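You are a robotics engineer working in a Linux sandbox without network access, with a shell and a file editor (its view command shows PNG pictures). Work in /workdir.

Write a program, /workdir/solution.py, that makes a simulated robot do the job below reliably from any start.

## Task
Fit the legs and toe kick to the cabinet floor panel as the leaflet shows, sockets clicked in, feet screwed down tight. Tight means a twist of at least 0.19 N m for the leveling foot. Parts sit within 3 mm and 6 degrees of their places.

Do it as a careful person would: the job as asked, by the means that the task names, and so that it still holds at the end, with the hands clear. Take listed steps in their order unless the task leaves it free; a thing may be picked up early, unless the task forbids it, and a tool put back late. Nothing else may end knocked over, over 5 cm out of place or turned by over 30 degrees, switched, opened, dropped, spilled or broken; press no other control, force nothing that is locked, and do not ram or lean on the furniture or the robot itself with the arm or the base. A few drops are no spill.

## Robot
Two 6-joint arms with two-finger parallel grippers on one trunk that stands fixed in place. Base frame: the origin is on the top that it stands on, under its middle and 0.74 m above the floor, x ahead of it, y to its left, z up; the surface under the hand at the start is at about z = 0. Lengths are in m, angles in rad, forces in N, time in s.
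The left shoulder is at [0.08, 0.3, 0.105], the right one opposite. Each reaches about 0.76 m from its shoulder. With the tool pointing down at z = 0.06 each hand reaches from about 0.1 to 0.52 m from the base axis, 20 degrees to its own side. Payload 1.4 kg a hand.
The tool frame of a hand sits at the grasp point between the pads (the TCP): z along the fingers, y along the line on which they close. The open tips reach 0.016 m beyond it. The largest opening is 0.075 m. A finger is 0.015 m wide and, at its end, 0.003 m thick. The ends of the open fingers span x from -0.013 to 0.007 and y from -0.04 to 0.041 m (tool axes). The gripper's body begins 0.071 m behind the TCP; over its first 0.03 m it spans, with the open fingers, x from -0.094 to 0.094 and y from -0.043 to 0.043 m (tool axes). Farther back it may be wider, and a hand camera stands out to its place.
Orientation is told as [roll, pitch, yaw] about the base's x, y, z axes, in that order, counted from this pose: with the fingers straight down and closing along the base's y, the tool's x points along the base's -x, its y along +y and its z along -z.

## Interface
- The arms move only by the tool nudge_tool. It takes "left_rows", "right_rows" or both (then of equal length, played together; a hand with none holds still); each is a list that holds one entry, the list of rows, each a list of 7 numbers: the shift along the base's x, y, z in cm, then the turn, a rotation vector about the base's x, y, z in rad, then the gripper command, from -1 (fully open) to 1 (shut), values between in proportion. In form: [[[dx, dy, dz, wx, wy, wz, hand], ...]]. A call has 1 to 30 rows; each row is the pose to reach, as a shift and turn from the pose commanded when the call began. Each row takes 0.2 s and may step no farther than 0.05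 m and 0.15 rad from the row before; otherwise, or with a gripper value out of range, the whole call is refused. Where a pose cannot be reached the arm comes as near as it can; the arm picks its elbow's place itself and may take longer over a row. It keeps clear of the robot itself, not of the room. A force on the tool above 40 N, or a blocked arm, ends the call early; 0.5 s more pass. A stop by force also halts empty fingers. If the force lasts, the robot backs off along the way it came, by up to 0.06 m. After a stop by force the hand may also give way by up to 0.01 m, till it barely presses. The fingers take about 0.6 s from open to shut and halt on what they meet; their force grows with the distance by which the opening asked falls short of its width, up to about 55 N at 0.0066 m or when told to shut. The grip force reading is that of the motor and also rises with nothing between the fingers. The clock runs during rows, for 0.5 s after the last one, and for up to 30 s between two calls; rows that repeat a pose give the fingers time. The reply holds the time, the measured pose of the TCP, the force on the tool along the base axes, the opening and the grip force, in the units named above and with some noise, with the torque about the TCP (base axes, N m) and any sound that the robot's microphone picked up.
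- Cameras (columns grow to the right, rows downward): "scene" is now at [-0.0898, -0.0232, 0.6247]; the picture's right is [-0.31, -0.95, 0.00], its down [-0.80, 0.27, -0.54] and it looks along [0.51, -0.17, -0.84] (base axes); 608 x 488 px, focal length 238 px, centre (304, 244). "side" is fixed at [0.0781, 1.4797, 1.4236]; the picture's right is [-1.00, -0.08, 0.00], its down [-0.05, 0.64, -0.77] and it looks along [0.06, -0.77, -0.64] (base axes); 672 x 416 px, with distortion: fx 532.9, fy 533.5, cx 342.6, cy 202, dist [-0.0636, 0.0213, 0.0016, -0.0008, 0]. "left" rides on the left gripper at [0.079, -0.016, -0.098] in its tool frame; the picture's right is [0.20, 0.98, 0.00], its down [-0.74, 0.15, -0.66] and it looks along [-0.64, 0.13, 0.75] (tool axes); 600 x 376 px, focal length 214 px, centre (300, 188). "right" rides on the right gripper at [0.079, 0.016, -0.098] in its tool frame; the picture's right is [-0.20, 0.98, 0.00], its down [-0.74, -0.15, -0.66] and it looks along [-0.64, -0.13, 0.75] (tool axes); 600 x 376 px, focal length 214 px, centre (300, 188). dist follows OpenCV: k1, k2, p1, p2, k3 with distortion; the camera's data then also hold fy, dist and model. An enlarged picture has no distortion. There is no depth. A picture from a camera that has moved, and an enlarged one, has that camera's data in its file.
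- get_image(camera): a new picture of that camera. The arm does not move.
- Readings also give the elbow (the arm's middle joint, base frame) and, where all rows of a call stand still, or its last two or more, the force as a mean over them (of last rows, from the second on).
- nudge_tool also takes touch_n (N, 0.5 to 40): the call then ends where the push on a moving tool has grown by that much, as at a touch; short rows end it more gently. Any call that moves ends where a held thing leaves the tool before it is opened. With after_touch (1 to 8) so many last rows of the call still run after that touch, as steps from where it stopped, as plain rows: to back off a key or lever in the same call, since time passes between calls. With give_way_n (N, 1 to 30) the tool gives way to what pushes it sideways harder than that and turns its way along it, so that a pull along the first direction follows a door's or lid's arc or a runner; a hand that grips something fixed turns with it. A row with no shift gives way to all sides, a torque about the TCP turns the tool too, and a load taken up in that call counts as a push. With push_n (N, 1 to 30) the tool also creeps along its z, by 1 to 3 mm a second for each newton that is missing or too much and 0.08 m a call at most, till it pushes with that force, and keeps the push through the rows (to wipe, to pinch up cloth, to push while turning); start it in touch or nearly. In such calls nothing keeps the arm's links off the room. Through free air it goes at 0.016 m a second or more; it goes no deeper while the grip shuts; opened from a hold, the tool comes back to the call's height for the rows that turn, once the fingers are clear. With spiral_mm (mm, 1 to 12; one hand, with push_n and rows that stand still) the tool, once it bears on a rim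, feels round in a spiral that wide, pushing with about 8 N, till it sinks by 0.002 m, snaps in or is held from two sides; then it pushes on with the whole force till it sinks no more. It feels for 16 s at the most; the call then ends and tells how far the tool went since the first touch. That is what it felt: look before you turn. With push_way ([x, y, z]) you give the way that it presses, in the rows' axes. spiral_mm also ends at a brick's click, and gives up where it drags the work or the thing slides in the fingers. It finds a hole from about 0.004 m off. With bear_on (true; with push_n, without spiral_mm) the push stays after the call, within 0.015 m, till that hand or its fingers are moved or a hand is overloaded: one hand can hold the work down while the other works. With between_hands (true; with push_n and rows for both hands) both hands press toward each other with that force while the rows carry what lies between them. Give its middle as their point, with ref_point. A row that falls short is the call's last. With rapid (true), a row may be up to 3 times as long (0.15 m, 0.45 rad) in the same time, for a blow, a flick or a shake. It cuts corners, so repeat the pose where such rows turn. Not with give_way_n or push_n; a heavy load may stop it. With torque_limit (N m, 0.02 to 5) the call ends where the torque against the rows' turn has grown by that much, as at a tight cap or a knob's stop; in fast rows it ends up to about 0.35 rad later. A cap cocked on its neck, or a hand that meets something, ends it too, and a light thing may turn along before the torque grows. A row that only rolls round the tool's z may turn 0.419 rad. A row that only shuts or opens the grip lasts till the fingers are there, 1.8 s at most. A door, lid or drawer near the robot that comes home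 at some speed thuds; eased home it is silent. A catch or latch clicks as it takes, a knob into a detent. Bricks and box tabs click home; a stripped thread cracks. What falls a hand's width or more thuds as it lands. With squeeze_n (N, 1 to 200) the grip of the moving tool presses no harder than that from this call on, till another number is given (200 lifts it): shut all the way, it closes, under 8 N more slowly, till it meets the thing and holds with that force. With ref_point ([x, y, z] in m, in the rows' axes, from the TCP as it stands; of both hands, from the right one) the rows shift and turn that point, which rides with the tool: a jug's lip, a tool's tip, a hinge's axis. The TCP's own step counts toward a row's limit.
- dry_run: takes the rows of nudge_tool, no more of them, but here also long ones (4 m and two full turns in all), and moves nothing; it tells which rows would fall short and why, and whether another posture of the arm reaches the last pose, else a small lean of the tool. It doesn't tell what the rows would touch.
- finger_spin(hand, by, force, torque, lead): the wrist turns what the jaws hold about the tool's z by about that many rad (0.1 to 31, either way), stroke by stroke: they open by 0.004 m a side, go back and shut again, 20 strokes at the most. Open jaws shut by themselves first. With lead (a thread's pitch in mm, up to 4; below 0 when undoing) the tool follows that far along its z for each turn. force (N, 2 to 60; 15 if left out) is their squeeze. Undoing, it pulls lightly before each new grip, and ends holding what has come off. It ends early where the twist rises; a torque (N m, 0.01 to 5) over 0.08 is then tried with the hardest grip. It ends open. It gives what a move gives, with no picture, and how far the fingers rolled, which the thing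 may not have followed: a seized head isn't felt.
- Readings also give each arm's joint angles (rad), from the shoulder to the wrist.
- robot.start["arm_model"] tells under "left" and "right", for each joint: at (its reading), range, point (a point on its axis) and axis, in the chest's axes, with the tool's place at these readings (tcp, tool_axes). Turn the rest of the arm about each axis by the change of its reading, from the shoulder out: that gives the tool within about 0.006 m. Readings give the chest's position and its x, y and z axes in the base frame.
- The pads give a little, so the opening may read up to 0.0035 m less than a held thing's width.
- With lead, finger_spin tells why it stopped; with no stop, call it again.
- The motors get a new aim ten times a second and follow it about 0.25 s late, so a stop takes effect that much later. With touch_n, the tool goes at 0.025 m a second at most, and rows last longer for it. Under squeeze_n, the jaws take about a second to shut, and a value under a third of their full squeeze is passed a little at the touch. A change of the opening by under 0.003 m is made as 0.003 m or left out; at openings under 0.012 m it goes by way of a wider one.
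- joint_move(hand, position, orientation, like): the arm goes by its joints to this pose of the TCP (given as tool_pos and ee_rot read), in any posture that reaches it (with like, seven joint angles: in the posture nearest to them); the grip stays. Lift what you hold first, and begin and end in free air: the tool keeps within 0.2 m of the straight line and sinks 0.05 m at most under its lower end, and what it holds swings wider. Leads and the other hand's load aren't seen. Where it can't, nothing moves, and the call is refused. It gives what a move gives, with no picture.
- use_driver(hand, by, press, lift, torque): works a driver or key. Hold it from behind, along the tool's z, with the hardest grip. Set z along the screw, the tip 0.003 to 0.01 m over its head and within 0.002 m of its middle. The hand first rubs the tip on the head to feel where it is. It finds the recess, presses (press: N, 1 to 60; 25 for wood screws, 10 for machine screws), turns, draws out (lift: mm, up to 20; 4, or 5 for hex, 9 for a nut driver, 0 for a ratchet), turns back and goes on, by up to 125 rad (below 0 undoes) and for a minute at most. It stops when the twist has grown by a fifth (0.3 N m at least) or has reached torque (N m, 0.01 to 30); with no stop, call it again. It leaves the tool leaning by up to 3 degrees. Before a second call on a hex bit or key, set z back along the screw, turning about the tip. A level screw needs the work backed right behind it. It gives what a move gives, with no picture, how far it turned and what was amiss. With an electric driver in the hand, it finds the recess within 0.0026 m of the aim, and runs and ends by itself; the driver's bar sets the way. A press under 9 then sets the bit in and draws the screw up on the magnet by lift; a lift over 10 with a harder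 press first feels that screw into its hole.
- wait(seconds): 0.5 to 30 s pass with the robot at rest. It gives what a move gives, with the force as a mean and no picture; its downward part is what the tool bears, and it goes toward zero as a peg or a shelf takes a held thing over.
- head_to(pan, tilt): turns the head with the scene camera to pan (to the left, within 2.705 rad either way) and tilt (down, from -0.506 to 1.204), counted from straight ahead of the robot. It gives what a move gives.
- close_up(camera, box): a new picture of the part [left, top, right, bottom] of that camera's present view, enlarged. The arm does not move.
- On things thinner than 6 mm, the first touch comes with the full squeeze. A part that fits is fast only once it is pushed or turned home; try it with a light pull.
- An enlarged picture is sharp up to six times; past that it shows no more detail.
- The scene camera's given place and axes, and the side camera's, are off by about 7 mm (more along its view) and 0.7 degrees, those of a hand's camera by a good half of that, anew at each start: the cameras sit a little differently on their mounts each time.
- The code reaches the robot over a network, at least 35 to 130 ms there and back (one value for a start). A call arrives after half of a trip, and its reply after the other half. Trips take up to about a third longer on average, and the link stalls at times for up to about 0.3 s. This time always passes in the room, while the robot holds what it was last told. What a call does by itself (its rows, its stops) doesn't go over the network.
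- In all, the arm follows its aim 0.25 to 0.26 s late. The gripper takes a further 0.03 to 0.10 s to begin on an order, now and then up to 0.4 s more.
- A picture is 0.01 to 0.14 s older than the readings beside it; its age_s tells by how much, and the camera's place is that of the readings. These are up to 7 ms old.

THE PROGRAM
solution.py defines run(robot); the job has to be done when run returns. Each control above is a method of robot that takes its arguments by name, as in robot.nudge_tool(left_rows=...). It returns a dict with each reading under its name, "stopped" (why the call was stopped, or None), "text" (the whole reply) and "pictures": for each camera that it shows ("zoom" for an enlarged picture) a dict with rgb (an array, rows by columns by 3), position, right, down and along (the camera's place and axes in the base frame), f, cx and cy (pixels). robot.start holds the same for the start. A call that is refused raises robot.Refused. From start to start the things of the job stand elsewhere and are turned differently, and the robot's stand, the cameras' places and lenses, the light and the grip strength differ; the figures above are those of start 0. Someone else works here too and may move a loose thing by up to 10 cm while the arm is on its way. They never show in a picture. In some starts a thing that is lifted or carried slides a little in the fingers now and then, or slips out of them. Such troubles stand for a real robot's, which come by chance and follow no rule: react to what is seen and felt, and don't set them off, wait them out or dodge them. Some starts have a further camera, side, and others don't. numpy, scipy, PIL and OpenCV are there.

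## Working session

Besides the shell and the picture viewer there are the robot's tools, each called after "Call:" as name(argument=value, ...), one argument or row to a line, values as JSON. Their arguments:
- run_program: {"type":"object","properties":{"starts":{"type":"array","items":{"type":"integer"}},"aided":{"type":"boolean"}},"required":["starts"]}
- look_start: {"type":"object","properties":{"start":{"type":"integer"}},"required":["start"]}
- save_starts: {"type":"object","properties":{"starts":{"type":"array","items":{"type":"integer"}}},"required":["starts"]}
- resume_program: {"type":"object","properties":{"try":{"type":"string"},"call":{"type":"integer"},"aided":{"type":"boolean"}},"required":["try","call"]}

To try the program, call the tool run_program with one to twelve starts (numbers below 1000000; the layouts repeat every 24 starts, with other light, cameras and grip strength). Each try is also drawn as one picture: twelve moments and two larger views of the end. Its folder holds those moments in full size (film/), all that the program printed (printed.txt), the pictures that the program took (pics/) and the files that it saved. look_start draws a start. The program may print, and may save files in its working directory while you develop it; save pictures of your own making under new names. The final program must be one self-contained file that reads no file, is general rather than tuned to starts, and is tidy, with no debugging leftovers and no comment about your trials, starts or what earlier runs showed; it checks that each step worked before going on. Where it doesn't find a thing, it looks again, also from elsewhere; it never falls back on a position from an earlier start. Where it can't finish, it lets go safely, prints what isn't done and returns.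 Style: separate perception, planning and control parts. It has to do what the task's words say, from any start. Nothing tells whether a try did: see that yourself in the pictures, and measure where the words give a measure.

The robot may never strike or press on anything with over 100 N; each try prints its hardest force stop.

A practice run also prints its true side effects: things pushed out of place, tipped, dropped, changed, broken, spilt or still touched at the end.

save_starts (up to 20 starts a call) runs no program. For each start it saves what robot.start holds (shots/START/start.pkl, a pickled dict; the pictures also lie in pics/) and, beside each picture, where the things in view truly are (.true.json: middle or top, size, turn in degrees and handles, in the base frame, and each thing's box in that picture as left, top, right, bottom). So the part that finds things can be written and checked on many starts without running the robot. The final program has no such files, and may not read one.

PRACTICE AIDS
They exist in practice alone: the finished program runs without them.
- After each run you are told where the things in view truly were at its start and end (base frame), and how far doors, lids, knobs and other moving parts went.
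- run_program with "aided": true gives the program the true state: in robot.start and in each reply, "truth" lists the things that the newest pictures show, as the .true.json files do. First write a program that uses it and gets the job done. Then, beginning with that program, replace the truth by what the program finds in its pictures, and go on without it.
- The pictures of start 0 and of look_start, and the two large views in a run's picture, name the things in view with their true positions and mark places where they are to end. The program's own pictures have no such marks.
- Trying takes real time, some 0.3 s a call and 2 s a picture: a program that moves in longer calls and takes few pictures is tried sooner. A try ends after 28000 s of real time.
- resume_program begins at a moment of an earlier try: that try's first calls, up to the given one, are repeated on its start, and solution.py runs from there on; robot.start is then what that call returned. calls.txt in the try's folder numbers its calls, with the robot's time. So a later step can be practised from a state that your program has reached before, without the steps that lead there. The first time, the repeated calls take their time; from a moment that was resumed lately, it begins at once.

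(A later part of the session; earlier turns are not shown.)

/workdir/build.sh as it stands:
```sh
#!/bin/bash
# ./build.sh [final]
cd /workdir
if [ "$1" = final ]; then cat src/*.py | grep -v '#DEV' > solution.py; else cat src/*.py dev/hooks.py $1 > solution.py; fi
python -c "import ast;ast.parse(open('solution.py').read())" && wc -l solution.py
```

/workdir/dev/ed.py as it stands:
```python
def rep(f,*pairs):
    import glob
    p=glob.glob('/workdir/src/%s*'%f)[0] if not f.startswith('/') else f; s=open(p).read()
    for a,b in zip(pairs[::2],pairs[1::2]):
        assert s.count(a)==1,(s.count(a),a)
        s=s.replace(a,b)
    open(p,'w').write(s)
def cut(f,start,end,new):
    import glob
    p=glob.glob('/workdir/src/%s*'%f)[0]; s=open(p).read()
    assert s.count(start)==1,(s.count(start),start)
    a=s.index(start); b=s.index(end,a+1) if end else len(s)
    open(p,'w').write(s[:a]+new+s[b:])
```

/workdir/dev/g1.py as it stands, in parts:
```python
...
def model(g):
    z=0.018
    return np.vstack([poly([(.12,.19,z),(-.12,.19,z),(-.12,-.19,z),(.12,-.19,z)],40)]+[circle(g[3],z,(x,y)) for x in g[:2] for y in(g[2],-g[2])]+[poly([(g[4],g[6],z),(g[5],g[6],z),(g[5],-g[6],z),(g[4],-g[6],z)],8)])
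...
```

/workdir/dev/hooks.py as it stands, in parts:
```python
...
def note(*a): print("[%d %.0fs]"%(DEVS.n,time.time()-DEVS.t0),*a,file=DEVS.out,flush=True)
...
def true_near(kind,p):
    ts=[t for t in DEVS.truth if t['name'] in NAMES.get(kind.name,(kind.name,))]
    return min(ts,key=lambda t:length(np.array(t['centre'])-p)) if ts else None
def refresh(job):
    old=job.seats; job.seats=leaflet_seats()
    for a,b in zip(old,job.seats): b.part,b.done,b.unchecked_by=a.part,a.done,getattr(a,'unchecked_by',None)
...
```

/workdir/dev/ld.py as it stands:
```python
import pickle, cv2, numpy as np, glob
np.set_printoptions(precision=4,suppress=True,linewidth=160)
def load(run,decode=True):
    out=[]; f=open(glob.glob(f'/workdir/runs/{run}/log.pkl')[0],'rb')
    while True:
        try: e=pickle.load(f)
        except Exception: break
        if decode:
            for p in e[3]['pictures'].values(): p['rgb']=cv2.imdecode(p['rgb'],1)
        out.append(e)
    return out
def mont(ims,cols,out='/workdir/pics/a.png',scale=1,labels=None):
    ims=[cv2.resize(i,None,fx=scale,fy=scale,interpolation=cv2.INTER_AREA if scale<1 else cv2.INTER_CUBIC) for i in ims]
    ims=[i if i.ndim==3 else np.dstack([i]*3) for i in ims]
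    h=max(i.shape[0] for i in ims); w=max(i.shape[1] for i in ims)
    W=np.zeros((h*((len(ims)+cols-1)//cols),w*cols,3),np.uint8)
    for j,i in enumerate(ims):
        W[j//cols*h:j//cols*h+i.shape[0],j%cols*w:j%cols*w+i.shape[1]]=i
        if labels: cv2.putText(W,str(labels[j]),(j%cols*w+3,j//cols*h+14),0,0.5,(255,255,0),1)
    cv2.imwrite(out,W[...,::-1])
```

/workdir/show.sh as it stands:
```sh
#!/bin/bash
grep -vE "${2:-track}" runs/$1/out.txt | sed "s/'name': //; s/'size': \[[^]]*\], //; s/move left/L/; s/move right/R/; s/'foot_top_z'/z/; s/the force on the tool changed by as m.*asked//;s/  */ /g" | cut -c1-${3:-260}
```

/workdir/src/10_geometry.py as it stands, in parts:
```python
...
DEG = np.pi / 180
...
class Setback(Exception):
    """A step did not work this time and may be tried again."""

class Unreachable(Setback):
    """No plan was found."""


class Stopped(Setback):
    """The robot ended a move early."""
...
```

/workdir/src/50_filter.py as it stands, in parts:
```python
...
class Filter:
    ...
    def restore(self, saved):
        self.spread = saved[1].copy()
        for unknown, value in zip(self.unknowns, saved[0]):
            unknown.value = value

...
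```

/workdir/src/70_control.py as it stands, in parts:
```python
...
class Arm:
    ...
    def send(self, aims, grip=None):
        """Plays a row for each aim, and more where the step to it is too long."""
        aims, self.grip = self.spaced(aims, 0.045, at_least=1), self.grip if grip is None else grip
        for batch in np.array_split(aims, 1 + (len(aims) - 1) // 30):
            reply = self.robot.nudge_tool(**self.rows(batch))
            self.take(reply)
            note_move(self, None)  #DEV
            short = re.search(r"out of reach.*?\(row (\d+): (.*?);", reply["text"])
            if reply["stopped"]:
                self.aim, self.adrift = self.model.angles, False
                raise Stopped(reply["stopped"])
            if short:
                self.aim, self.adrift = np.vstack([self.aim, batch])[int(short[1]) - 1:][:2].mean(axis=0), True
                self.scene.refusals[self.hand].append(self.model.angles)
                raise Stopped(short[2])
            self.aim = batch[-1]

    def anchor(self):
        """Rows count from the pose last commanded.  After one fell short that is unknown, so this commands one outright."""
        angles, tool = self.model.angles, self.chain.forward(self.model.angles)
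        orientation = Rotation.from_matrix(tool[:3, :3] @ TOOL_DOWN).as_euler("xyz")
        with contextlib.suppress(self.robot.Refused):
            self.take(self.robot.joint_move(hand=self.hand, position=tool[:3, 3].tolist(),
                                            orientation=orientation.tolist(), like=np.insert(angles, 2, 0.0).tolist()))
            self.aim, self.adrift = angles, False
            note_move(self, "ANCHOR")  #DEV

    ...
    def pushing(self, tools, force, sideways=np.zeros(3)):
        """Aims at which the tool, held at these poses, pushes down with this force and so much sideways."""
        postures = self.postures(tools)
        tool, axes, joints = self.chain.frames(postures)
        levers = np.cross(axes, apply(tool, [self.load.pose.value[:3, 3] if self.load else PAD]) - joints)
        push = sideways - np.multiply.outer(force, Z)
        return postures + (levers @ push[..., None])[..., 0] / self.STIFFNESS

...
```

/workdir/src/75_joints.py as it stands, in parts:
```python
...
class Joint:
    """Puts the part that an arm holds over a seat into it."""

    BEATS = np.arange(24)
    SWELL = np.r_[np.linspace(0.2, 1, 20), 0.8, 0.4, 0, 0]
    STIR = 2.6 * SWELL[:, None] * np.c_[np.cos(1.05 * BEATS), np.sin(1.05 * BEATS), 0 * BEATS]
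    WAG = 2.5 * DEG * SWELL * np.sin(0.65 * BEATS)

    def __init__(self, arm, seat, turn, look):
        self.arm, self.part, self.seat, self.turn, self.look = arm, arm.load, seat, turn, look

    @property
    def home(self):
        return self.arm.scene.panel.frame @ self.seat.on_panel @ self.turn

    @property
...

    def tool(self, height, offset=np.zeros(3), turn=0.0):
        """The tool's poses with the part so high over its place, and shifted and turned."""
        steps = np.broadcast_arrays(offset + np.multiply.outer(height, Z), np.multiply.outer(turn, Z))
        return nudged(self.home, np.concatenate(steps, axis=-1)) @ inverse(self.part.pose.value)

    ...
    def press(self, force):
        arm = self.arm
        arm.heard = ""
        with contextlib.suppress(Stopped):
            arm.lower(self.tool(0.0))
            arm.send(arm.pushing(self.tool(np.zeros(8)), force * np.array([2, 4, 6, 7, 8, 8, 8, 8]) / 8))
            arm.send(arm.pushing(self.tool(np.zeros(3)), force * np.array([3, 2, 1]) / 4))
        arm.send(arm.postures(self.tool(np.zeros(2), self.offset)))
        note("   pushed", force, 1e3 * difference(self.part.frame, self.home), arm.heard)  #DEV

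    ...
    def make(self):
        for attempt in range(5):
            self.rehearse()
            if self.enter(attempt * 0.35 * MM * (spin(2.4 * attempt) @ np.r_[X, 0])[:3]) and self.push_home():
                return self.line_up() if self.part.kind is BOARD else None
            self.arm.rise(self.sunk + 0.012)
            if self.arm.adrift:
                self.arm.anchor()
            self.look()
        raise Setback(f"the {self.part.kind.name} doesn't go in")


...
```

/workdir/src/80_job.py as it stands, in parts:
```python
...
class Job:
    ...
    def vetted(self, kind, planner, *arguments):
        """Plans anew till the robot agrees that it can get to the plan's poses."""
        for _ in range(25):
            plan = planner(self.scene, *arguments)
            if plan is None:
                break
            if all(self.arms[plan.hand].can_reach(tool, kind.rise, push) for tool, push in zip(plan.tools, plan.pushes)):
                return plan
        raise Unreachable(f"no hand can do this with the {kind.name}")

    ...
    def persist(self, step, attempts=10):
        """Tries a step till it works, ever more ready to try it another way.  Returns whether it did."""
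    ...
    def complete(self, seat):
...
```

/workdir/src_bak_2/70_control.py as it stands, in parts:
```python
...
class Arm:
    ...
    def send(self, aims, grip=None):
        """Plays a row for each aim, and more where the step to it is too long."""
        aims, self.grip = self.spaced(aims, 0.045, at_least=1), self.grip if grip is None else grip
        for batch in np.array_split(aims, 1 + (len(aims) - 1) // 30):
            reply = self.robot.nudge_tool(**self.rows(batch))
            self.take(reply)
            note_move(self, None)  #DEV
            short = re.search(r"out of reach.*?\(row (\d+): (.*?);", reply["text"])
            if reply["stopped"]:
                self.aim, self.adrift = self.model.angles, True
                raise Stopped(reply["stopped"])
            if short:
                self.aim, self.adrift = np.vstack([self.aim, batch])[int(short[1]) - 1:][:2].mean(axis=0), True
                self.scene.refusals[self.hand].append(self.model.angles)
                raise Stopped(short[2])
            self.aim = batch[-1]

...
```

```bash
cd /workdir; sed -n '1570,1690p' runs/046_start1091/out.txt | grep -vE "track (leg|kick|floor)" | sed 's/  */ /g; s/move right/R/' | cut -c1-200 | head -90
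```

```text
[700 1768s] CARRY right leveling foot [ 0.12 -0.22 -0. ] [ 0.22 -0.1 0.11] True 8.312482279634915 [ 0. 30. 0.]
[701 1769s] move left t 1175.4 tool [230.9 177.3 190.2] lead [117 28 78 6 130 399] F [-0.7, -0.5, -2.1] T [0.13, -0.03, 0.08] w 0.072 
[702 1771s] move left t 1177.8 tool [187.5 453.7 201. ] lead [1388 56 -9 -21 112 535] F [-0.5, -3.9, -3.6] T [0.03, 0.07, 0.15] w 0.072 
[703 1773s] R t 1180.2 tool [ 190.2 -217.8 100.6] lead [-1090 -311 -277 -66 218 -345] F [2.0, -1.9, 2.0] T [-0.01, -0.11, 0.08] w 0.0748 
[704 1773s] R t 1181.4 tool [ 127.4 -218.7 79.6] lead [-153 5 -177 10 -8 16] F [4.5, -0.1, 0.7] T [0.1, 0.1, 0.01] w 0.0748 
[705 1774s] track leveling foot q 0.69 n 56 s 10.7 d 0.20 [ 124 -219 1] True err [-5.9 2.7 1.4] yaw 1.0 tilt 0/0.2
[706 1775s] track leveling foot q 0.37 n 56 s 2.4 d 0.20 [ 124 -220 0] True err [-5.6 1.6 0.2] yaw 1.0 tilt 0/0.2
[710 1778s] R t 1185.5 tool [ 124.8 -220.5 71. ] lead [ 8 -1 -22 35 14 14] F [-0.8, 0.5, 2.5] T [-0.05, 0.13, 0.02] w 0.0748 
[711 1779s] track leveling foot q 0.69 n 53 s 9.4 d 0.19 [ 125 -220 0] True err [-5.2 1.9 0.4] yaw 1.8 tilt 0/0.2
[712 1781s] R t 1188.7 tool [ 125.6 -220.4 44.9] lead [-11 -70 -41 102 -10 0] F [-0.3, 1.5, 1.1] T [-0.09, 0.08, -0.01] w 0.0748 
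[712 1781s] pick miss [ 1.45 -0.3 4.2 11.43 -3.56 -1.06] [ 1.86 0.2 2.39 -4.62 2.51 1.06]
[713 1783s] R t 1191.9 tool [ 123.2 -220. 41.4] lead [-4 -2 1 -1 -2 -5] F [0.0, 0.5, 2.1] T [-0.05, 0.03, 0.0] w 0.0748 
[713 1783s] pick miss [-0.92 0.1 0.75 4.82 -3.17 -1.52] [ 1.22 0.27 2.92 -2.21 0.93 0.29]
[714 1785s] R t 1193.6 tool [ 122.5 -220.5 40.7] lead [ 2 6 5 -11 -1 1] F [1.0, 0.0, 2.0] T [-0.03, -0.02, 0.03] w 0.0529 
[714 1785s] gripped 0.0529 0.054
[715 1786s] R t 1194.8 tool [ 123. -220.1 78.3] lead [ 4 79 101 -184 -2 4] F [-0.3, -0.4, -3.0] T [0.07, -0.09, 0.0] w 0.0529 
[716 1800s] R t 1202.4 tool [ 145.5 -196. 131. ] lead [ 35 447 69 5 2 -472] F [2.6, -0.8, -2.0] T [0.03, -0.05, 0.15] w 0.0529 
[717 1804s] R t 1205.4 tool [ 181.3 -237.3 116.1] lead [-276 -346 118 -25 -258 1194] F [-3.2, -3.7, -2.6] T [0.06, -0.01, -0.1] w 0.0529 
[718 1807s] R t 1208.8 tool [ 221.6 -147. 203.6] lead [-673 177 104 14 -461 1083] F [0.7, 1.5, -1.2] T [-0.02, 0.14, -0.02] w 0.0529 
[719 1809s] R t 1210.0 tool [ 222.6 -107.8 194.7] lead [-19 -37 -23 101 32 302] F [0.3, -3.1, -3.0] T [0.03, -0.08, -0.08] w 0.0529 
[720 1810s] track leveling foot q 0.83 n 35 s 7.1 d 0.16 [ 219 -109 155] True err [-5.8 0.6 0.6] yaw 2.3 tilt 1/5.9
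[720 1810s] track leveling foot q 0.61 n 47 s 5.1 d 0.24 [ 351 -106 105] True err [-4. -0.7 0.6] yaw -1.2 tilt 0/0.3
[720 1810s] track leveling foot q 0.73 n 94 s 2.4 d 0.37 [225 167 104] True err [-0.2 0.7 0.2] yaw -2.1 tilt 0/0.2
[720 1810s] track leveling foot q 0.68 n 29 s 4.0 d 0.38 [355 164 104] True err [ 0.3 -0.9 0.4] yaw 3.8 tilt 0/0.1
[721 1811s] track leveling foot q 0.59 n 36 s 0.2 d 0.16 [ 219 -109 155] True err [-5.6 0.3 0.6] yaw 2.3 tilt 1/6.0
[722 1815s] R t 1213.7 tool [ 219.2 -103.1 174.3] lead [ -72 -8 -117 87 -112 -63] F [-0.7, 0.5, 1.5] T [-0.15, 0.02, 0.0] w 0.0529 
[723 1816s] track leveling foot q 0.81 n 36 s 0.6 d 0.16 [ 218 -105 134] True err [-6.2 1.2 0.6] yaw 1.3 tilt 6/1.3
[723 1816s] track leveling foot q 0.68 n 46 s 2.2 d 0.23 [ 351 -106 104] True err [-4.1 -1. 0.3] yaw -1.2 tilt 0/0.3
[723 1816s] track leveling foot q 0.75 n 63 s 4.3 d 0.35 [225 167 105] True err [0.1 0.8 1.2] yaw -2.2 tilt 0/0.2
[724 1817s] track leveling foot q 0.61 n 36 s 0.2 d 0.16 [ 219 -106 133] True err [-5.5 0.2 -0.3] yaw 1.2 tilt 6/1.4
[725 1822s] R t 1217.7 tool [ 222.8 -102.5 169.4] lead [ -6 7 -38 50 -51 -2] F [-2.6, 2.2, 6.7] T [-0.08, 0.17, -0.01] w 0.0529 
[725 1822s] at [ 4.84 1.39 1.17 17.21 -33.62 -0.67]
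[726 1825s] R t 1219.1 tool [ 224.2 -102.8 168.5] lead [ 29 5 35 -15 0 40] F [-1.1, -3.2, 4.6] T [0.07, -0.01, 0.05] w 0.0529 
[726 1825s] at [ 5.15 0.41 0.32 1.71 -5.67 3.8 ]
[727 1838s] R t 1224.5 tool [ 218.7 -102.4 168.2] lead [-23 18 21 -6 -63 -23] F [0.8, -0.4, 6.4] T [-0.01, 0.09, 0.07] w 0.0529 
[727 1838s] at [-0.76 0.8 0.03 2.28 5.54 3.7 ]
[727 1838s] at [-0.76 0.8 0.03 2.28 5.54 3.7 ]
[728 1840s] R t 1225.7 tool [ 220.5 -102.7 178.8] lead [ 7 15 60 -22 -66 9] F [-0.9, -3.9, -5.0] T [0.14, -0.08, -0.03] w 0.0529 
[729 1841s] track leveling foot q 0.83 n 36 s 0.2 d 0.16 [ 220 -104 138] True err [-6.3 -0.3 -0.6] yaw 1.3 tilt 7/1.0
[729 1841s] track leveling foot q 0.66 n 52 s 3.0 d 0.24 [ 351 -107 104] True err [-3.8 -1.7 0.4] yaw -1.3 tilt 0/0.3
[729 1841s] track leveling foot q 0.75 n 73 s 1.1 d 0.35 [226 166 105] True err [1.4 0.3 0.8] yaw -2.4 tilt 0/0.2
[730 1842s] track leveling foot q 0.61 n 36 s 0.2 d 0.16 [ 220 -104 138] True err [-6.3 -0.3 -0.6] yaw 1.3 tilt 7/1.2
[731 1846s] R t 1229.5 tool [ 218.6 -105.2 171.9] lead [ -6 0 -37 20 -13 -11] F [1.6, -0.6, 1.3] T [-0.13, 0.03, 0.03] w 0.0529 
[732 1851s] R t 1232.7 tool [ 219.1 -103. 174.7] lead [ 5 -3 18 -12 5 4] F [-1.2, -0.6, 2.3] T [-0.1, 0.01, -0.08] w 0.0529 
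[733 1852s] track leveling foot q 0.85 n 36 s 0.2 d 0.16 [ 220 -105 134] True err [-6. -0.1 0.3] yaw 1.1 tilt 8/0.7
[733 1852s] track leveling foot q 0.66 n 52 s 1.7 d 0.23 [ 351 -107 104] True err [-4. -1.7 0.2] yaw -1.3 tilt 0/0.4
[733 1852s] track leveling foot q 0.76 n 65 s 0.2 d 0.35 [226 166 105] True err [1.3 0.3 0.7] yaw -2.4 tilt 0/0.2
[734 1853s] track leveling foot q 0.61 n 36 s 0.2 d 0.16 [ 220 -105 134] True err [-6. -0.2 0.3] yaw 1.1 tilt 8/0.9
[735 1857s] R t 1236.7 tool [ 222.6 -101. 169.4] lead [ -3 -1 -31 43 -33 2] F [-0.7, 2.0, 6.7] T [-0.11, 0.12, 0.03] w 0.0529 
[735 1857s] at [ 4.41 2.82 1.31 9.9 -31.66 1.16]
[736 1860s] R t 1238.1 tool [ 222.8 -101.7 168.2] lead [ 21 1 37 -21 9 21] F [-1.3, -2.6, 3.9] T [0.06, 0.07, 0.0] w 0.0529 
[736 1860s] at [ 3.29 2.08 0.11 7.8 0.1 -3.28]
[737 1872s] R t 1243.6 tool [ 218.7 -102.4 167.8] lead [-20 29 12 1 -62 -18] F [0.5, -1.5, 4.0] T [0.04, -0.02, 0.03] w 0.0529 
[737 1872s] at [-1.06 1.47 -0.25 9.7 6.66 5.45]
[737 1872s] at [-1.06 1.47 -0.25 9.7 6.66 5.45]
[738 1874s] R t 1244.8 tool [ 220.7 -102.1 178.9] lead [ 9 19 59 -18 -66 13] F [1.0, -3.1, -3.3] T [0.09, -0.08, -0.05] w 0.0529 
[739 1875s] track leveling foot q 0.80 n 36 s 0.2 d 0.16 [ 221 -103 139] True err [-5.7 0.1 -0.2] yaw 1.1 tilt 8/1.2
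[739 1875s] track leveling foot q 0.66 n 54 s 1.7 d 0.24 [ 351 -107 104] True err [-3.9 -1.7 0.2] yaw -1.3 tilt 0/0.4
[739 1875s] track leveling foot q 0.75 n 76 s 0.3 d 0.35 [226 166 105] True err [1.4 1.4 0.7] yaw -2.4 tilt 0/0.2
[739 1875s] track leveling foot q 0.64 n 26 s 5.6 d 0.37 [356 163 104] True err [ 1.3 -1.8 0.1] yaw 3.7 tilt 0/0.1
[740 1876s] track leveling foot q 0.62 n 36 s 0.2 d 0.16 [ 221 -103 139] True err [-5.8 0.2 -0.2] yaw 1.1 tilt 8/1.3
[741 1880s] R t 1248.6 tool [ 221.2 -103.8 174.2] lead [ 3 -8 -26 21 -17 -1] F [-0.1, 1.0, 0.9] T [-0.07, -0.02, 0.02] w 0.0529 
[742 1883s] R t 1251.8 tool [ 219.9 -104. 174.1] lead [ 5 -1 12 -16 8 3] F [-0.7, 1.1, 2.2] T [-0.03, -0.01, -0.07] w 0.0529 
[743 1884s] track leveling foot q 0.83 n 36 s 0.1 d 0.16 [ 220 -106 134] True err [-6.7 -0.2 -0.1] yaw 1.0 tilt 8/0.4
[743 1884s] track leveling foot q 0.65 n 49 s 1.5 d 0.23 [ 351 -107 104] True err [-4. -1.6 0.1] yaw -1.3 tilt 0/0.5
[743 1884s] track leveling foot q 0.72 n 57 s 0.7 d 0.35 [226 166 105] True err [1.2 1.5 0.9] yaw -2.3 tilt 0/0.2
[744 1885s] track leveling foot q 0.63 n 36 s 0.2 d 0.16 [ 220 -106 134] True err [-6.7 -0.2 -0.2] yaw 1.0 tilt 8/0.4
[745 1889s] R t 1255.7 tool [ 221.6 -100.6 169.3] lead [ -4 -1 -29 41 -32 4] F [-0.3, 2.7, 6.8] T [-0.13, 0.16, 0.05] w 0.0529 
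[745 1889s] at [ 3.33 3.1 1.14 8.86 -33.28 4.43]
[746 1893s] R t 1257.1 tool [ 222.2 -101.4 168. ] lead [ 18 -3 36 -21 2 22] F [-2.1, -2.6, 4.0] T [0.06, 0.0, -0.08] w 0.0529 
[746 1893s] at [ 2.71 2.08 -0.17 2.4 -4. 1.98]
[747 1909s] R t 1262.5 tool [ 219.4 -102. 167.8] lead [-11 29 12 6 -60 -10] F [-0.2, -0.6, 5.1] T [0.0, 0.03, 0.03] w 0.0529 
[747 1909s] at [-0.53 1.76 -0.43 11.2 7.92 3.71]
[747 1909s] at [-0.53 1.76 -0.43 11.2 7.92 3.71]
[748 1912s] R t 1263.7 tool [ 221.4 -102.5 179.5] lead [ 10 18 62 -19 -67 21] F [-3.7, 4.0, 1.4] T [-0.04, -0.08, -0.1] w 0.0529 
[749 1913s] track leveling foot q 0.83 n 37 s 0.2 d 0.16 [ 221 -104 139] True err [-6.4 -0.4 0.1] yaw 1.4 tilt 8/0.9
[749 1913s] track leveling foot q 0.66 n 55 s 0.3 d 0.24 [ 351 -107 104] True err [-3.8 -2. 0.2] yaw -1.3 tilt 0/0.5
[749 1913s] track leveling foot q 0.76 n 71 s 0.3 d 0.35 [227 166 105] True err [1.7 1.3 0.7] yaw -2.4 tilt 0/0.2
[750 1915s] track leveling foot q 0.60 n 36 s 0.2 d 0.16 [ 221 -104 139] True err [-6.4 -0.4 -0. ] yaw 1.3 tilt 8/1.0
[751 1919s] R t 1267.5 tool [ 219. -101.7 174.4] lead [-11 -5 -26 20 -17 -8] F [-1.1, 0.6, 1.8] T [-0.07, -0.01, -0.05] w 0.0529 
[752 1923s] R t 1270.7 tool [ 219.8 -104.8 173.6] lead [ 8 2 5 -12 3 6] F [0.3, 1.3, 2.2] T [-0.12, 0.01, -0.01] w 0.0529 
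[753 1927s] R t 1273.9 tool [ 220.3 -103.4 174. ] lead [ 7 -2 10 -6 6 8] F [-1.5, 1.0, 1.7] T [-0.07, -0.02, -0.05] w 0.0529 
[754 1928s] track leveling foot q 0.86 n 37 s 0.1 d 0.16 [ 221 -105 134] True err [-6.3 0.5 -0.1] yaw 1.1 tilt 9/0.3
[754 1929s] track leveling foot q 0.67 n 48 s 1.2 d 0.23 [ 351 -107 104] True err [-4. -1.9 -0.1] yaw -1.3 tilt 0/0.5
[754 1929s] track leveling foot q 0.74 n 57 s 0.3 d 0.35 [226 166 105] True err [1.4 1.4 0.7] yaw -2.4 tilt 0/0.2
[755 1931s] track leveling foot q 0.63 n 36 s 0.2 d 0.16 [ 221 -105 134] True err [-6.3 0.5 -0. ] yaw 1.0 tilt 9/0.4
[756 1935s] R t 1277.9 tool [ 222.5 -100.9 169.2] lead [ 5 1 -25 43 -16 8] F [-0.9, 3.3, 6.5] T [-0.11, 0.17, 0.03] w 0.0529 
[756 1935s] at [ 3.71 3.22 1.08 15.39 -22.49 0.1 ]
[757 1939s] R t 1279.2 tool [ 222.5 -101.5 167.9] lead [ 16 0 32 -21 2 17] F [-1.3, -1.1, 4.4] T [0.02, 0.06, 0.0] w 0.0529 
```

```bash
cd /workdir; ./show.sh 046_start1040 "track|try" 200 | awk -F'[][ ]' '$2>=126 && $2<=148' ; ./show.sh 046_start1073 "track|try" 200 | awk -F'[][ ]' '$2>=165 && $2<=182'
```

```text
[126 332s] L t 253.4 tool [157.8 171.8 35.7] lead [-13 14 -80 82 -9 -13] F [-0.6, 0.0, 4.4] T [0.11, 0.15, 0.0] w 0.0636 stops so far: 1, the hardest at 40 N
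[126 332s] pick miss [ -1.85 1.22 -2.47 4.03 -18.64 -0.37] [ -4.4 3.07 -2.98 2.5 -25.48 -2.15]
[127 335s] L t 256.6 tool [160. 170.4 37.9] lead [-20 31 -22 5 -18 -18] F [-0.9, 0.5, 2.8] T [0.08, 0.06, 0.0] w 0.0636 stops so far: 1, the hardest at 40 N
[127 335s] pick miss [ 0.31 -0.14 -0.32 6.32 -6. 1.01] [ -4.18 2.97 -3.2 5.65 -28.48 -1.65]
[128 337s] L t 258.3 tool [159.6 170.4 36.5] lead [-27 45 -41 20 -24 -24] F [0.3, 1.1, 1.9] T [0.05, 0.07, -0.05] w 0.0389 stops so far: 1, the hardest at 40 N
[128 337s] gripped 0.0389 0.04
[129 339s] L t 259.6 tool [154.7 172.8 73.2] lead [ -47 112 72 -150 -39 -46] F [2.0, -3.4, -0.5] T [-0.07, -0.15, 0.04] w 0.0389 stops so far: 1, the hardest at 40 N
[130 343s] L t 261.9 tool [198.2 140.5 122.5] lead [-130 -210 306 20 -55 750] F [-3.0, 2.6, -1.1] T [-0.01, -0.01, 0.08] w 0.0389 stops so far: 1, the hardest at 40 N
[131 344s] L t 263.1 tool [211.8 88. 166.1] lead [ -79 -19 147 6 2 -370] F [-0.7, 4.5, -3.8] T [-0.08, -0.07, -0.01] w 0.0389 stops so far: 1, the hardest at 40 N
[132 347s] L t 264.8 tool [206.1 -23.6 83.9] lead [-214 -387 74 150 19 -519] F [-4.1, 8.3, -3.5] T [-0.03, -0.03, -0.08] w 0.0389 stops so far: 1, the hardest at 40 N
[135 354s] L t 268.1 tool [211.1 -34.6 61.6] lead [ -4 -10 -103 126 5 0] F [-0.3, 0.2, 0.9] T [0.03, 0.04, -0.05] w 0.0389 stops so far: 1, the hardest at 40 N
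[136 359s] L t 271.3 tool [209.8 -33.3 59.7] lead [-18 36 -62 46 -22 -12] F [0.6, -0.2, 1.8] T [0.06, 0.06, 0.0] w 0.0389 stops so far: 1, the hardest at 40 N
[137 365s] L t 274.5 tool [212.3 -34. 61.3] lead [-16 33 -48 38 -24 -20] F [-2.8, 3.0, 1.4] T [0.11, 0.08, 0.04] w 0.0389 stops so far: 1, the hardest at 40 N
[140 372s] L t 278.1 tool [212.2 -33.3 52.1] lead [-15 31 -83 76 -26 -14] F [0.3, -0.7, 2.1] T [0.0, 0.05, 0.05] w 0.0389 stops so far: 1, the hardest at 40 N
[140 372s] at [ 0.64 0.02 -2.53 -0.76 -2. 0.27]
[141 375s] L t 279.4 tool [209.9 -33.2 48.6] lead [-28 55 -95 86 -35 -23] F [3.4, -4.8, 10.9] T [0.26, 0.1, -0.05] w 0.0389 stops so far: 1, the hardest at 40 N
[141 375s] at [ -0.92 -0.22 -6.04 -10.73 -21.15 -3.08]
[141 375s] at [ -0.92 -0.22 -6.04 -10.73 -21.15 -3.08]
[142 377s] L t 280.8 tool [211.8 -32.9 48.8] lead [ -5 40 -12 39 15 -9] F [-4.3, 5.6, 2.4] T [-0.05, -0.2, 0.06] w 0.0389 stops so far: 1, the hardest at 40 N
[143 381s] L t 283.0 tool [206.3 -28.8 35. ] lead [-34 41 -99 73 -42 -26] F [1.8, -2.0, 26.5] T [0.45, 0.28, -0.04] w 0.0389 heard: snap stops so far: 1, the hardest at 40 N
[144 383s] L t 284.2 tool [209.4 -33.2 43.5] lead [-15 156 52 100 116 -22] F [7.4, -5.7, 11.2] T [0.57, 0.63, -0.23] w 0.0389 stops so far: 1, the hardest at 40 N
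[145 384s] L t 285.1 tool [209.7 -33.7 44.4] lead [-15 62 -17 56 13 -15] F [3.6, -1.0, 3.6] T [0.25, 0.34, -0.1] w 0.0389 stops so far: 1, the hardest at 40 N
[145 384s] pushed 28 [ -0.66 -0.85 -0.19 -15.18 -34.19 -2.44] heard: snap
[146 385s] L t 286.3 tool [207.2 -31.7 40.8] lead [-15 29 -52 46 -20 -12] F [2.1, -2.7, 1.7] T [0.01, 0.07, -0.02] w 0.0641 stops so far: 1, the hardest at 40 N
[147 387s] L t 287.7 tool [202.9 -28.8 72.8] lead [-27 71 23 -72 -36 -18] F [0.3, 0.4, -4.0] T [-0.15, -0.01, -0.05] w 0.0641 stops so far: 1, the hardest at 40 N
[148 387s] FITTED leg socket [ -0.06 0.07 0.19 -10.49 -12.95 2.59]
[148 387s] checkpoint 148 []
[165 436s] L t 303.3 tool [219.3 -38. 54.3] lead [-1 -2 -8 10 1 0] F [1.0, -2.8, 4.7] T [0.17, 0.01, 0.02] w 0.0382 
[165 436s] at [-0.51 -0.54 -1.6 2.93 1.54 -4.65]
[166 438s] L t 304.8 tool [218.8 -38.1 54. ] lead [ -4 10 11 -15 -3 -4] F [2.1, -3.1, 7.0] T [0.13, 0.02, -0.05] w 0.0382 
[166 438s] at [-0.91 -0.6 -1.9 3.86 -1.2 -2.11]
[167 446s] L t 310.2 tool [220.2 -34.4 53.9] lead [ 1 26 15 -14 -11 -2] F [-1.9, 2.7, 4.3] T [0.04, -0.06, 0.02] w 0.0382 
[167 446s] at [ 0.82 3.44 -2.04 12.74 -8.27 4.74]
[167 446s] at [ 0.82 3.44 -2.04 12.74 -8.27 4.74]
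[168 448s] L t 311.2 tool [220.2 -33.5 63.7] lead [ 0 27 51 -58 -12 -4] F [0.5, -0.2, -1.1] T [0.03, 0.0, -0.03] w 0.0382 
[171 455s] L t 315.1 tool [219.4 -37.5 60.6] lead [ -2 -9 -16 30 10 3] F [0.5, -1.5, 0.7] T [0.05, 0.02, -0.03] w 0.0382 
[174 461s] L t 318.9 tool [219.2 -38.5 54.5] lead [ -3 7 -18 21 3 -1] F [0.5, -1.0, 2.3] T [0.07, 0.08, -0.03] w 0.0382 
[174 461s] at [-0.63 -0.97 -1.28 -2.32 2.12 -3.2 ]
[175 463s] L t 320.3 tool [219.9 -39.1 51.5] lead [-2 5 5 -1 0 -1] F [-0.5, 2.2, 3.4] T [-0.1, 0.0, -0.04] w 0.0386 
[175 463s] at [ 0.2 -1.67 -4.27 -3.51 -0.41 -2.86]
[175 463s] at [ 0.2 -1.67 -4.27 -3.51 -0.41 -2.86]
[176 465s] L t 321.8 tool [220.2 -39.3 51.5] lead [ 2 21 12 8 5 4] F [-0.1, 0.0, 4.7] T [0.08, 0.05, 0.0] w 0.0386 
[177 468s] L t 324.0 tool [219.2 -36.4 40.8] lead [-4 3 -7 0 -6 2] F [0.0, -0.5, 25.7] T [0.02, 0.02, -0.05] w 0.0382 heard: snap
[178 470s] L t 325.2 tool [219.8 -39.1 44.4] lead [ -2 119 84 2 14 -3] F [2.8, -3.9, 7.3] T [-0.03, 0.03, -0.12] w 0.0382 
[179 471s] L t 326.2 tool [219.9 -39.2 44.9] lead [-1 29 19 7 5 0] F [-1.4, 2.6, -2.0] T [-0.11, -0.01, -0.07] w 0.0382 
[179 471s] pushed 28 [ 0.22 -1.74 -0.86 -5.13 -2.02 -2.6 ] heard: snap
[180 472s] L t 327.5 tool [219.6 -39.4 45. ] lead [-1 4 -9 11 1 2] F [1.7, -3.0, 0.7] T [0.0, -0.01, 0.04] w 0.0644 
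[181 473s] L t 328.9 tool [219.6 -38. 84.5] lead [ 3 17 131 -159 3 6] F [0.6, 0.2, -4.2] T [-0.1, -0.04, 0.01] w 0.0644 
[182 474s] FITTED leg socket [ 0.06 -0.46 -0.2 -5.5 0.87 15.29]
[182 474s] checkpoint 182 []
```

```bash
cd /workdir/dev; grep -l "doesn't go in" ../runs/0[34][6-9]_*/out.txt | while read f; do echo $f $(grep "SETBACK" $f | grep "go in" | sed 's/SETBACK the//' | tr '\n' ';'); done; cat > t6.py <<'E'
from ld import *
import sys,re
for f in sorted(glob.glob('/workdir/runs/0[34][679]_*/log.pkl')):
    run=f.split('/')[-2]; L=load(run,False); out=[]
    for i,e in enumerate(L):
        if 'snap' in (e[3].get('text') or '') and e[1]=='nudge_tool':
            h=[k[:-5] for k in e[2] if k.endswith('_rows')][0]; p=np.array(e[3][h+'_tool_pos']); s=''
            for j in (i-3,i-2,i-1,i,i+2,i+3):
                ts=[t for t in L[j][3].get('truth') or [] if t['name']=='leg socket' and np.linalg.norm(np.array(t['centre'])-p)<0.05]
                s+=str(ts[0].get('tilt')) if ts else '-'
            out.append(s+('!' if ts and ts[0]['centre'][2]>0.0275 else '')+h[0])
    print(run[4:],' '.join(out),end=' | ')
    if run=='046_start1040': keep=L
print(); print(keep[80][3]['text'][:700])
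E
python t6.py; ../show.sh 046_start1040 "track|try" 150 2>/dev/null | head -0; cd ..; ./show.sh 046_start1040 "track|try" 130 | awk -F'[][ ]' '$2>=76 && $2<=88'
```

```text
../runs/037_start52/out.txt [277 1094s] leg socket doesn't go in ;
../runs/046_start1091/out.txt [771 2000s] leveling foot doesn't go in ;[820 2172s] leveling foot doesn't go in ;[869 2323s] leveling foot doesn't go in ;
start24 001000l 100000r 100111l 111111!r | start25 000000l 111111!r 000000l 111111r | start26 000000l 000000r 011000l 000000r | start27 000000l 000000r 000000l 000100r | start30 001000l 111111r 000000l 011111r | start32 010000r 000000r 000000l 000000r | start33 000000r 000000r 000000l 000000r | start35 100000l 100000l 011111l 001100l | start37 000000l 001111!r 000000r 000000r | start39 001000l 111111r 111000l 000100r | start40 111111r 111111!r 011111!l 000000r | start46 000000l 000000r 000000l 000000r | start51 000000l 000000r 111111l 000000r | start52 001000l 100000r 000000l 000000r | start53 000000r 100000r 000000l 000111r | start54 111000r 111111r 000000l 001111!r | start55 011000r 000000r 000100l 100000r | start58 001000l 000000r 000000l 000000r | start60 011000l 011100r 000000l 111111!r | start61 000000r 011000r 000000r 000100r | start62 000000l 111101r 000000l 100000r | start65 000000r 000000r 000000l 011100r | start66 000000r 111000r 000000r 010000r | start67 111111l 000000r 000000l 010000r | start48 111111l 000000r 100000l 000000r | start49 011000l 111000r 011000l 000100r | start50 011000r 100000r 000000l 000000r | start56 000000r 111111r 000000l 000111r | start59 011000l 100000l 000000l 100000l | start68 000000r 100000r 100111r 010000r | start69 111000l 000000r 000000l 111100r | start71 102111l 011000r 000000l 100100r | start75 000000l 000000r 000000l 000000r | start76 000000l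 001000r 000000l 000000r | start89 011100l 100000r 011222!l 100100r | start91 111000r 011000r 000000l 011111r | start1011 100000l 000000r 000000l 000000r | start1040 000000l 111111r 011222!l ------r | start1043 000000l 011000l 000000l 011111!l | start1050 000000r 011000r 000000l 100000r | start1055 011000l 100100r 000000l 000000r | start1073 000000l 000000r 022222!l 010000r | start1081 100000l 111100r 000000l 011111r | start1083 000000l 000100r 022111l 100000r | start1091 111000l 011111l 000000l 000000l | start1099 000000l 111000r 000000l 000000r | start23 000000l 000000r 000000l 000000r | start75 000000l 000111r 000000l 000000r | 
t: 170.8
left_tool_pos: [0.3479, -0.0451, 0.0512]
left_ee_rot: [0.079, 0.145, -2.747]
left_contact_force: [1.1, -1.4, 1.7]
left_ft_torque: [0.32, 0.1, 0.09]
left_width: 0.0384
left_gripper_force: 54.0
left_joint angles: [1.019, 0.583, 0.0, 1.4, 1.058, 1.702, -1.74]
left_elbow: [0.146, 0.159, 0.3251]
right_tool_pos: [0.1956, -0.4581, 0.2028]
right_ee_rot: [0.009, -0.372, -0.914]
right_contact_force: [0.7, 1.3, 0.0]
right_ft_torque: [0.04, 0.01, 0.02]
right_width: 0.0749
right_gripper_force: 0.0
right_joint angles: [-0.864, -0.363, 0.0, 1.806, 1.326, 1.581, 0.047]
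right_elbow: [0.012, -0.2438, 0.352]
left joints allow a turn about the tool's z of: [0.175, -3.84]
chest position: [0.0, 0.0001, 0
[77 218s] L t 166.5 tool [346.3 -27. 56.6] lead [ -1 7 -17 13 -3 4] F [0.9, -1.4, 1.5] T [0.1, 0.03, 0.01] w 0.0384 
[77 218s] at [ 1. 0.73 -1.07 -1.43 -1.99 0.46]
[78 220s] L t 167.8 tool [344.3 -28.1 53.4] lead [-1 14 0 -8 11 3] F [0.7, -1.5, 4.2] T [0.11, 0.07, 0.05] w 0.0384 
[78 220s] at [-1.31 -0.53 -4.29 -5.41 7.35 -2.65]
[78 220s] at [-1.31 -0.53 -4.29 -5.41 7.35 -2.65]
[79 222s] L t 169.2 tool [345.7 -28.1 52.7] lead [ -1 27 11 27 -26 1] F [0.7, -1.9, 5.0] T [-0.01, 0.2, -0.02] w 0.0384 
[80 225s] L t 170.8 tool [345.3 -28.7 46.4] lead [ -2 7 12 -16 6 5] F [1.1, -1.4, 1.7] T [0.32, 0.1, 0.09] w 0.0384 STOP row 6 (le
[81 226s] L t 171.8 tool [344.9 -29.5 46.5] lead [-2 -1 2 0 0 -2] F [-0.4, 1.4, 2.7] T [0.0, 0.05, -0.11] w 0.0384 stops so far: 1
[81 226s] pushed 28 [-0.63 -1.69 -1.16 0.33 4.32 -5.35] heard: snap
[82 227s] L t 173.0 tool [343.9 -27.3 44.4] lead [ 2 -3 -6 0 7 6] F [1.0, -1.0, 1.1] T [0.1, -0.07, -0.01] w 0.0636 stops so far: 
[83 228s] L t 174.1 tool [341. -23.6 76.5] lead [ 4 2 117 -159 12 8] F [-1.9, 4.3, -3.2] T [-0.06, -0.14, -0.01] w 0.0636 stops so
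[84 229s] FITTED leg socket [-0.04 0.03 -0.25 0.35 1.81 -3.86]
[84 229s] checkpoint 84 []
[84 230s] CARRY right leg socket [ 0.08 0.08 -0. ] [ 0.35 -0.3 0.01] True 3.362735646730635 [ 0. 0. -10.]
[85 231s] L t 176.3 tool [352.2 25.1 117.5] lead [ 108 125 -78 -13 50 -236] F [5.7, -7.4, 1.9] T [0.03, -0.07, -0.03] w 0.0636 sto
[86 235s] L t 181.9 tool [184.8 454.4 193. ] lead [ 1783 816 -551 22 122 -1506] F [3.0, 1.2, 3.3] T [-0.04, 0.1, 0.0] w 0.0636 sto
[87 239s] R t 186.8 tool [ 86.4 91. 121.2] lead [-2196 -712 393 48 96 -1694] F [-1.4, -8.6, -2.6] T [-0.01, -0.02, 0.05] w 0.0641 
[88 239s] R t 187.8 tool [79.3 79.1 88.4] lead [-33 -4 -99 61 -66 144] F [-0.4, -4.7, 0.2] T [0.07, 0.09, -0.07] w 0.0641 stops so
```

```bash
cd /workdir; ./show.sh 046_start1040 "track|try" 330 | awk -F'[][ ]' '$2>=85 && $2<=126' | grep -E " L |ANCH|REF" | sed 's/stops so far.*40 N//; s/F \[.*w 0/w 0/'; ./show.sh 046_start1040 "track|try" 330 | grep -E "pick miss|ANCH" | awk '{print}' | cut -c1-130 | head -30; cd dev; python -c "
from ld import *
L=load('046_start1040',False); t=L[80][3]['text']; print(t[t.index('chest axes'):][:900].split('truth')[0])"
```

```text
[85 231s] L t 176.3 tool [352.2 25.1 117.5] lead [ 108 125 -78 -13 50 -236] w 0.0636 
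[86 235s] L t 181.9 tool [184.8 454.4 193. ] lead [ 1783 816 -551 22 122 -1506] w 0.0636 
[118 324s] L t 245.3 tool [154.2 171.6 78.4] lead [-1514 61 -529 144 20 -1171] w 0.0636 
[123 327s] L t 247.1 tool [156.9 168. 76.8] lead [ -20 79 -66 17 -19 -307] w 0.0636 
[124 330s] L t 250.1 tool [157.1 173.9 48.9] lead [ -25 17 -143 143 -27 -25] w 0.0636 
[126 332s] L t 253.4 tool [157.8 171.8 35.7] lead [-13 14 -80 82 -9 -13] w 0.0636 
[64 178s] pick miss [-0.33 -0.57 1.24 -1.94 -0.11 0.52] [ 0.32 -0.57 4.47 -1.14 -3.62 -1.29]
[93 247s] pick miss [ 0.36 0.45 0.11 8.24 -6.35 -3.72] [ 0.57 0.63 6.1 12.89 -7.62 -0.29]
[126 332s] pick miss [ -1.85 1.22 -2.47 4.03 -18.64 -0.37] [ -4.4 3.07 -2.98 2.5 -25.48 -2.15]
[127 335s] pick miss [ 0.31 -0.14 -0.32 6.32 -6. 1.01] [ -4.18 2.97 -3.2 5.65 -28.48 -1.65]
[163 403s] pick miss [ 0.68 -0.91 0.14 -14.82 20.55 -2.29] [ -3.8 1.16 -3.49 -24.36 -5.38 -3.44]
[181 444s] pick miss [-0.21 0.39 -0.22 1.13 -4.47 -1.08] [ 0.84 1. 4.16 13.75 -2.34 -2.54]
[210 497s] pick miss [-0.26 -0.1 -0.04 -0.58 -5.8 -2.46] [ -4.33 1.49 -2.03 -23.92 -23.8 -4.09]
[268 632s] pick miss [ -0.12 -1.77 2.49 12.38 -13.16 -1.53] [ -4.86 1.13 0.25 -5.29 -33.68 -4.17]
[269 635s] pick miss [ 0.61 0.7 -0.07 5.5 -9.03 -1.07] [ -4.43 1.62 0.21 -2.54 -38.2 -4.7 ]
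[288 672s] pick miss [ 0.38 -0.31 -1.37 0.95 -3.1 -0.91] [ 0.97 -0.2 2.92 13.5 -5.67 -2.6 ]
[316 728s] pick miss [ 0.47 -0.69 3.28 -7.5 -8.48 1.22] [ 0.88 -0.91 5.37 3.77 -11.48 -1.11]
[317 730s] pick miss [ 0.97 0.03 1.09 0.73 -5.27 0.7 ] [ 1.56 -0.88 6.14 4.13 -14.11 -0.76]
[344 781s] pick miss [ 1.31 1.09 2.8 -2.36 -12.42 4.63] [ 0.89 0.11 5.16 1.85 -11.73 3.09]
[345 784s] pick miss [ 1.04 -0.06 0.61 2.22 -5.61 -4.59] [ 1.61 0.06 5.59 2.96 -14.53 0.8 ]
[374 836s] pick miss [ 0.31 0.9 3.36 -6.76 -15.16 4.23] [ 1.4 0.18 3.89 1.56 -8.98 3.29]
[375 839s] pick miss [-0.46 0.03 0.81 -2.28 -4.49 0.89] [ 1.08 0.2 4.45 0.42 -11.22 3.73]
[408 889s] pick miss [-0.08 -0.46 1.54 -7.6 -9.52 -2.75] [ 0.6 -0.44 3.82 4.13 -7.66 0.5 ]
[444 952s] pick miss [ 0.73 -1.07 -3.27 -8.49 1.36 -3.31] [ 1.44 -1.32 -4.7 -4.86 4.46 -3.19]
[445 954s] pick miss [-1.68 0.09 -1.91 -4.83 1.3 3.03] [ 0.27 -1.25 -6.04 -7.27 5.12 -1.67]
[487 1044s] pick miss [ 0.63 0.43 2.12 10.15 -3.85 -1.49] [ 0.41 0.16 6.01 10.25 0.41 -0.91]
[525 1130s] pick miss [ 0.98 1.17 5.01 2.41 -30.08 4.14] [ 1.31 -0.62 4.3 -7.18 -0.84 0.25]
[526 1132s] pick miss [ 0.33 -0.52 1.64 -5.02 -13.94 -1.71] [ 1.54 -0.98 5.45 -9.69 -7.81 -0.61]
[625 1358s] pick miss [ -0.23 -0.49 6.45 -0.06 -16.77 3.04] [ 0.04 -0.31 6.23 -1.96 -6.48 -0.13]
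[626 1360s] pick miss [-0.02 -1.13 3.36 -3.42 -8.89 -1.55] [ 0.03 -1.1 8.58 -3.67 -10.92 -0.9 ]
[627 1362s] pick miss [ 1.36 0.32 0.59 0.01 -5.45 1.57] [ 0.98 -0.88 8.99 -3.67 -13.65 -0.12]
[731 1639s] pick miss [-1.91 0.09 1.43 -3.4 -4. -8.17] [-0.31 0.15 4.64 -1.69 -6.32 -0.91]
[826 1894s] pick miss [-0.15 -0.3 0.57 -6.18 -3.2 -0.14] [ -0.21 -0.33 2.24 -11.53 1.59 -0.42]
chest axes: [[1.0, 0.0, 0.0], [0.0, 1.0, 0.0], [0.0, 0.0, 1.0]]
heard: snap
stops so far: 1, the hardest at 40 N
stopped in row 6 (left hand): the force on the tool passed its limit at 40 N (the readings are from after the stop); the commanded pose is now the measured one
```

```bash
cd /workdir/dev; cat > e1.py <<'E'
from ed import *
rep('70','''                self.aim, self.adrift = self.model.angles, False
                raise Stopped(reply["stopped"])''','''                self.aim, self.adrift = self.model.angles, True
                raise Stopped(reply["stopped"])''',
'''After one fell short that is unknown, so this commands one outright."""''','''After a stop that is unknown, so this commands one outright."""''')
rep('75','''    STIR = 2.6 * SWELL[:, None] * np.c_[np.cos(1.05 * BEATS), np.sin(1.05 * BEATS), 0 * BEATS]
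    WAG = 2.5 * DEG * SWELL * np.sin(0.65 * BEATS)
''','''    CIRCLING = np.c_[np.cos(1.05 * BEATS), np.sin(1.05 * BEATS), 0 * BEATS]
    STIR = 2.6 * SWELL[:, None] * CIRCLING
    WAG = 2.5 * DEG * np.outer(SWELL * np.sin(0.65 * BEATS), Z)
    ROCK = 2.5 * DEG * SWELL[::-1, None] * CIRCLING
''','''    def tool(self, height, offset=np.zeros(3), turn=0.0):''','''    def tool(self, height, offset=np.zeros(3), turn=np.zeros(3)):''',
'''np.multiply.outer(height, Z), np.multiply.outer(turn, Z))''','''np.multiply.outer(height, Z), turn)''',
'''            arm.send(arm.pushing(self.tool(np.zeros(3)), force * np.array([3, 2, 1]) / 4))
''','''            note("   true", true_near(self.part.kind, self.home[:3, 3]))  #DEV
            if "snap" in arm.heard:  # it may have clicked in askew, so it is rocked flat
                arm.send(arm.pushing(self.tool(0.0, turn=self.ROCK), 0.8 * force))
            note("   true", true_near(self.part.kind, self.home[:3, 3]))  #DEV
            arm.send(arm.pushing(self.tool(np.zeros(3)), force * np.array([3, 2, 1]) / 4))
''')
rep('10','''class Unreachable(Setback):
    """No plan was found."""''','''class DeadEnd(Setback):
    """There is no plan, or the grip that the part is held with leads nowhere."""''')
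rep('75','''raise Setback(f"the {self.part.kind.name} doesn't go in")''','''raise DeadEnd(f"the {self.part.kind.name} doesn't go in")''')
E
python e1.py; sed -i 's/Unreachable/DeadEnd/g' ../src/*.py; cat r.py; cat > r.py <<'E'

def run(robot):
    import json,os
    for r,n in [('046_start1073',144),('039_start89',RUN89),('046_start1043',116)]:
        e=[x for x in (lambda f:[pickle.load(f) for _ in range(n+1)])(open('/workdir/runs/%s/log.pkl'%r,'rb'))][-1]
        if abs(e[3]['t']-robot.start['t'])<3: break
    job,more=restore(robot,r,n); refresh(job)
    for a in job.scene.arms.values(): a.colour_gains=getattr(a,'colour_gains',np.ones(3))
    for seat in job.seats[:4]:
        if not seat.done: job.persist(lambda: job.complete(seat))
E
grep -E "checkpoint" ../runs/039_start89/out.txt | head -7
```

```text
def run(robot): go_on(robot,'037_start67',402)
[0 0s] checkpoint 0 []
[20 38s] checkpoint 20 []
[46 156s] checkpoint 46 []
[73 224s] checkpoint 73 []
[104 299s] checkpoint 104 []
[132 356s] checkpoint 132 []
[179 461s] checkpoint 179 []
```

```bash
cd /workdir; sed -i 's/RUN89/104/' dev/r.py; ./build.sh dev/r.py
```

```text
2494 solution.py
```

Call:
resume_program(
  try="runs/046_start1073",
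  call=144,
  aided=true,
)

```text
start 1073: the program crashed; ended at 270 s after 0 calls; force stops 0; side effects: none; picture: runs/047_start1073/film.png
truly, at the start (base frame, m): leg post middle [0.21, -0.425, 0.057], turned -90.0 degrees; leg post middle [0.28, -0.425, 0.057], turned -90.0 degrees; leg post middle [0.35, -0.425, 0.057], turned -90.0 degrees; leg post middle [0.42, -0.425, 0.057], turned -90.0 degrees; kick board clip middle [0.395, 0.156, 0.015], turned -97.0 degrees; kick board clip middle [0.392, 0.267, 0.015], turned -59.0 degrees; toe kick board middle [0.358, 0.081, 0.042], turned 0.0 degrees; leg socket middle [0.103, 0.127, 0.019], turned -85.0 degrees; leveling foot middle [0.092, -0.483, 0.02], turned -65.0 degrees; leveling foot middle [0.205, -0.631, 0.02], turned -114.0 degrees; leveling foot middle [0.3, -0.506, 0.02], turned -72.0 degrees; leg socket middle [0.263, 0.275, 0.019], turned -44.0 degrees; leveling foot middle [0.334, -0.632, 0.02], turned -37.0 degrees; screw box middle [0.358, -0.891, 0.238], turned -86.0 degrees; screw box middle [0.359, -0.89, 0.298], turned -88.0 degrees; screw box middle [0.36, -1.021, 0.238], turned -86.0 degrees
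truly, at the end (base frame, m): leg post middle [0.21, -0.425, 0.057], turned -90.0 degrees; leg post middle [0.28, -0.425, 0.057], turned -90.0 degrees; leg post middle [0.35, -0.425, 0.057], turned -90.0 degrees; leg post middle [0.42, -0.425, 0.057], turned -90.0 degrees; kick board clip middle [0.395, 0.156, 0.015], turned -97.0 degrees; kick board clip middle [0.392, 0.267, 0.015], turned -59.0 degrees; toe kick board middle [0.358, 0.081, 0.042], turned 0.0 degrees; leg socket middle [0.355, -0.305, 0.027], turned 89.0 degrees; leveling foot middle [0.092, -0.483, 0.02], turned -65.0 degrees; leveling foot middle [0.205, -0.631, 0.02], turned -114.0 degrees; leg socket middle [0.293, 0.163, 0.019], turned -74.0 degrees; leveling foot middle [0.3, -0.506, 0.02], turned -72.0 degrees; leg socket middle [0.355, -0.035, 0.027], turned -30.0 degrees; leveling foot middle [0.334, -0.632, 0.02], turned -37.0 degrees; cabinet floor panel middle [0.3, -0.17, 0.009], turned -90.0 degrees; cabinet base leaflet middle [0.6, -0.211, 0.133], turned -92.0 degrees
Traceback (most recent call last):
  File "solution.py", line 2490, in run
    if abs(e[3]['t']-robot.start['t'])<3: break
           ~~~~^^^^^
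KeyError: 't'
```

```bash
cd /workdir; r=$(ls runs | tail -1); echo $r; ./show.sh $r "track|try" 210 | grep -E -A1 -B1 " true |FITTED" | sed "s/'size.*'yaw/yaw/"
```

```text
047_start1073grep: runs/047_start1073/out.txt: No such file or directory
```

```bash
cd /workdir; cat > dev/mkr.sh <<'E'
#!/bin/bash
# mkr.sh RUN CALL NSEATS
cat > /workdir/dev/r.py <<F

def run(robot):
    job,more=restore(robot,'$1',$2); refresh(job)
    for a in job.scene.arms.values(): a.colour_gains=getattr(a,'colour_gains',np.ones(3))
    for seat in job.seats[:${3:-99}]:
        if not seat.done and not job.persist(lambda: job.complete(seat)): break
    if ${3:-99}>20: job.persist(job.withdraw,4)
    print([s.kind.name for s in job.seats[:${3:-99}] if not s.done])
F
cd /workdir; ./build.sh dev/r.py
E
chmod +x dev/mkr.sh; dev/mkr.sh 046_start1073 144 4
```

```text
2492 solution.py
```

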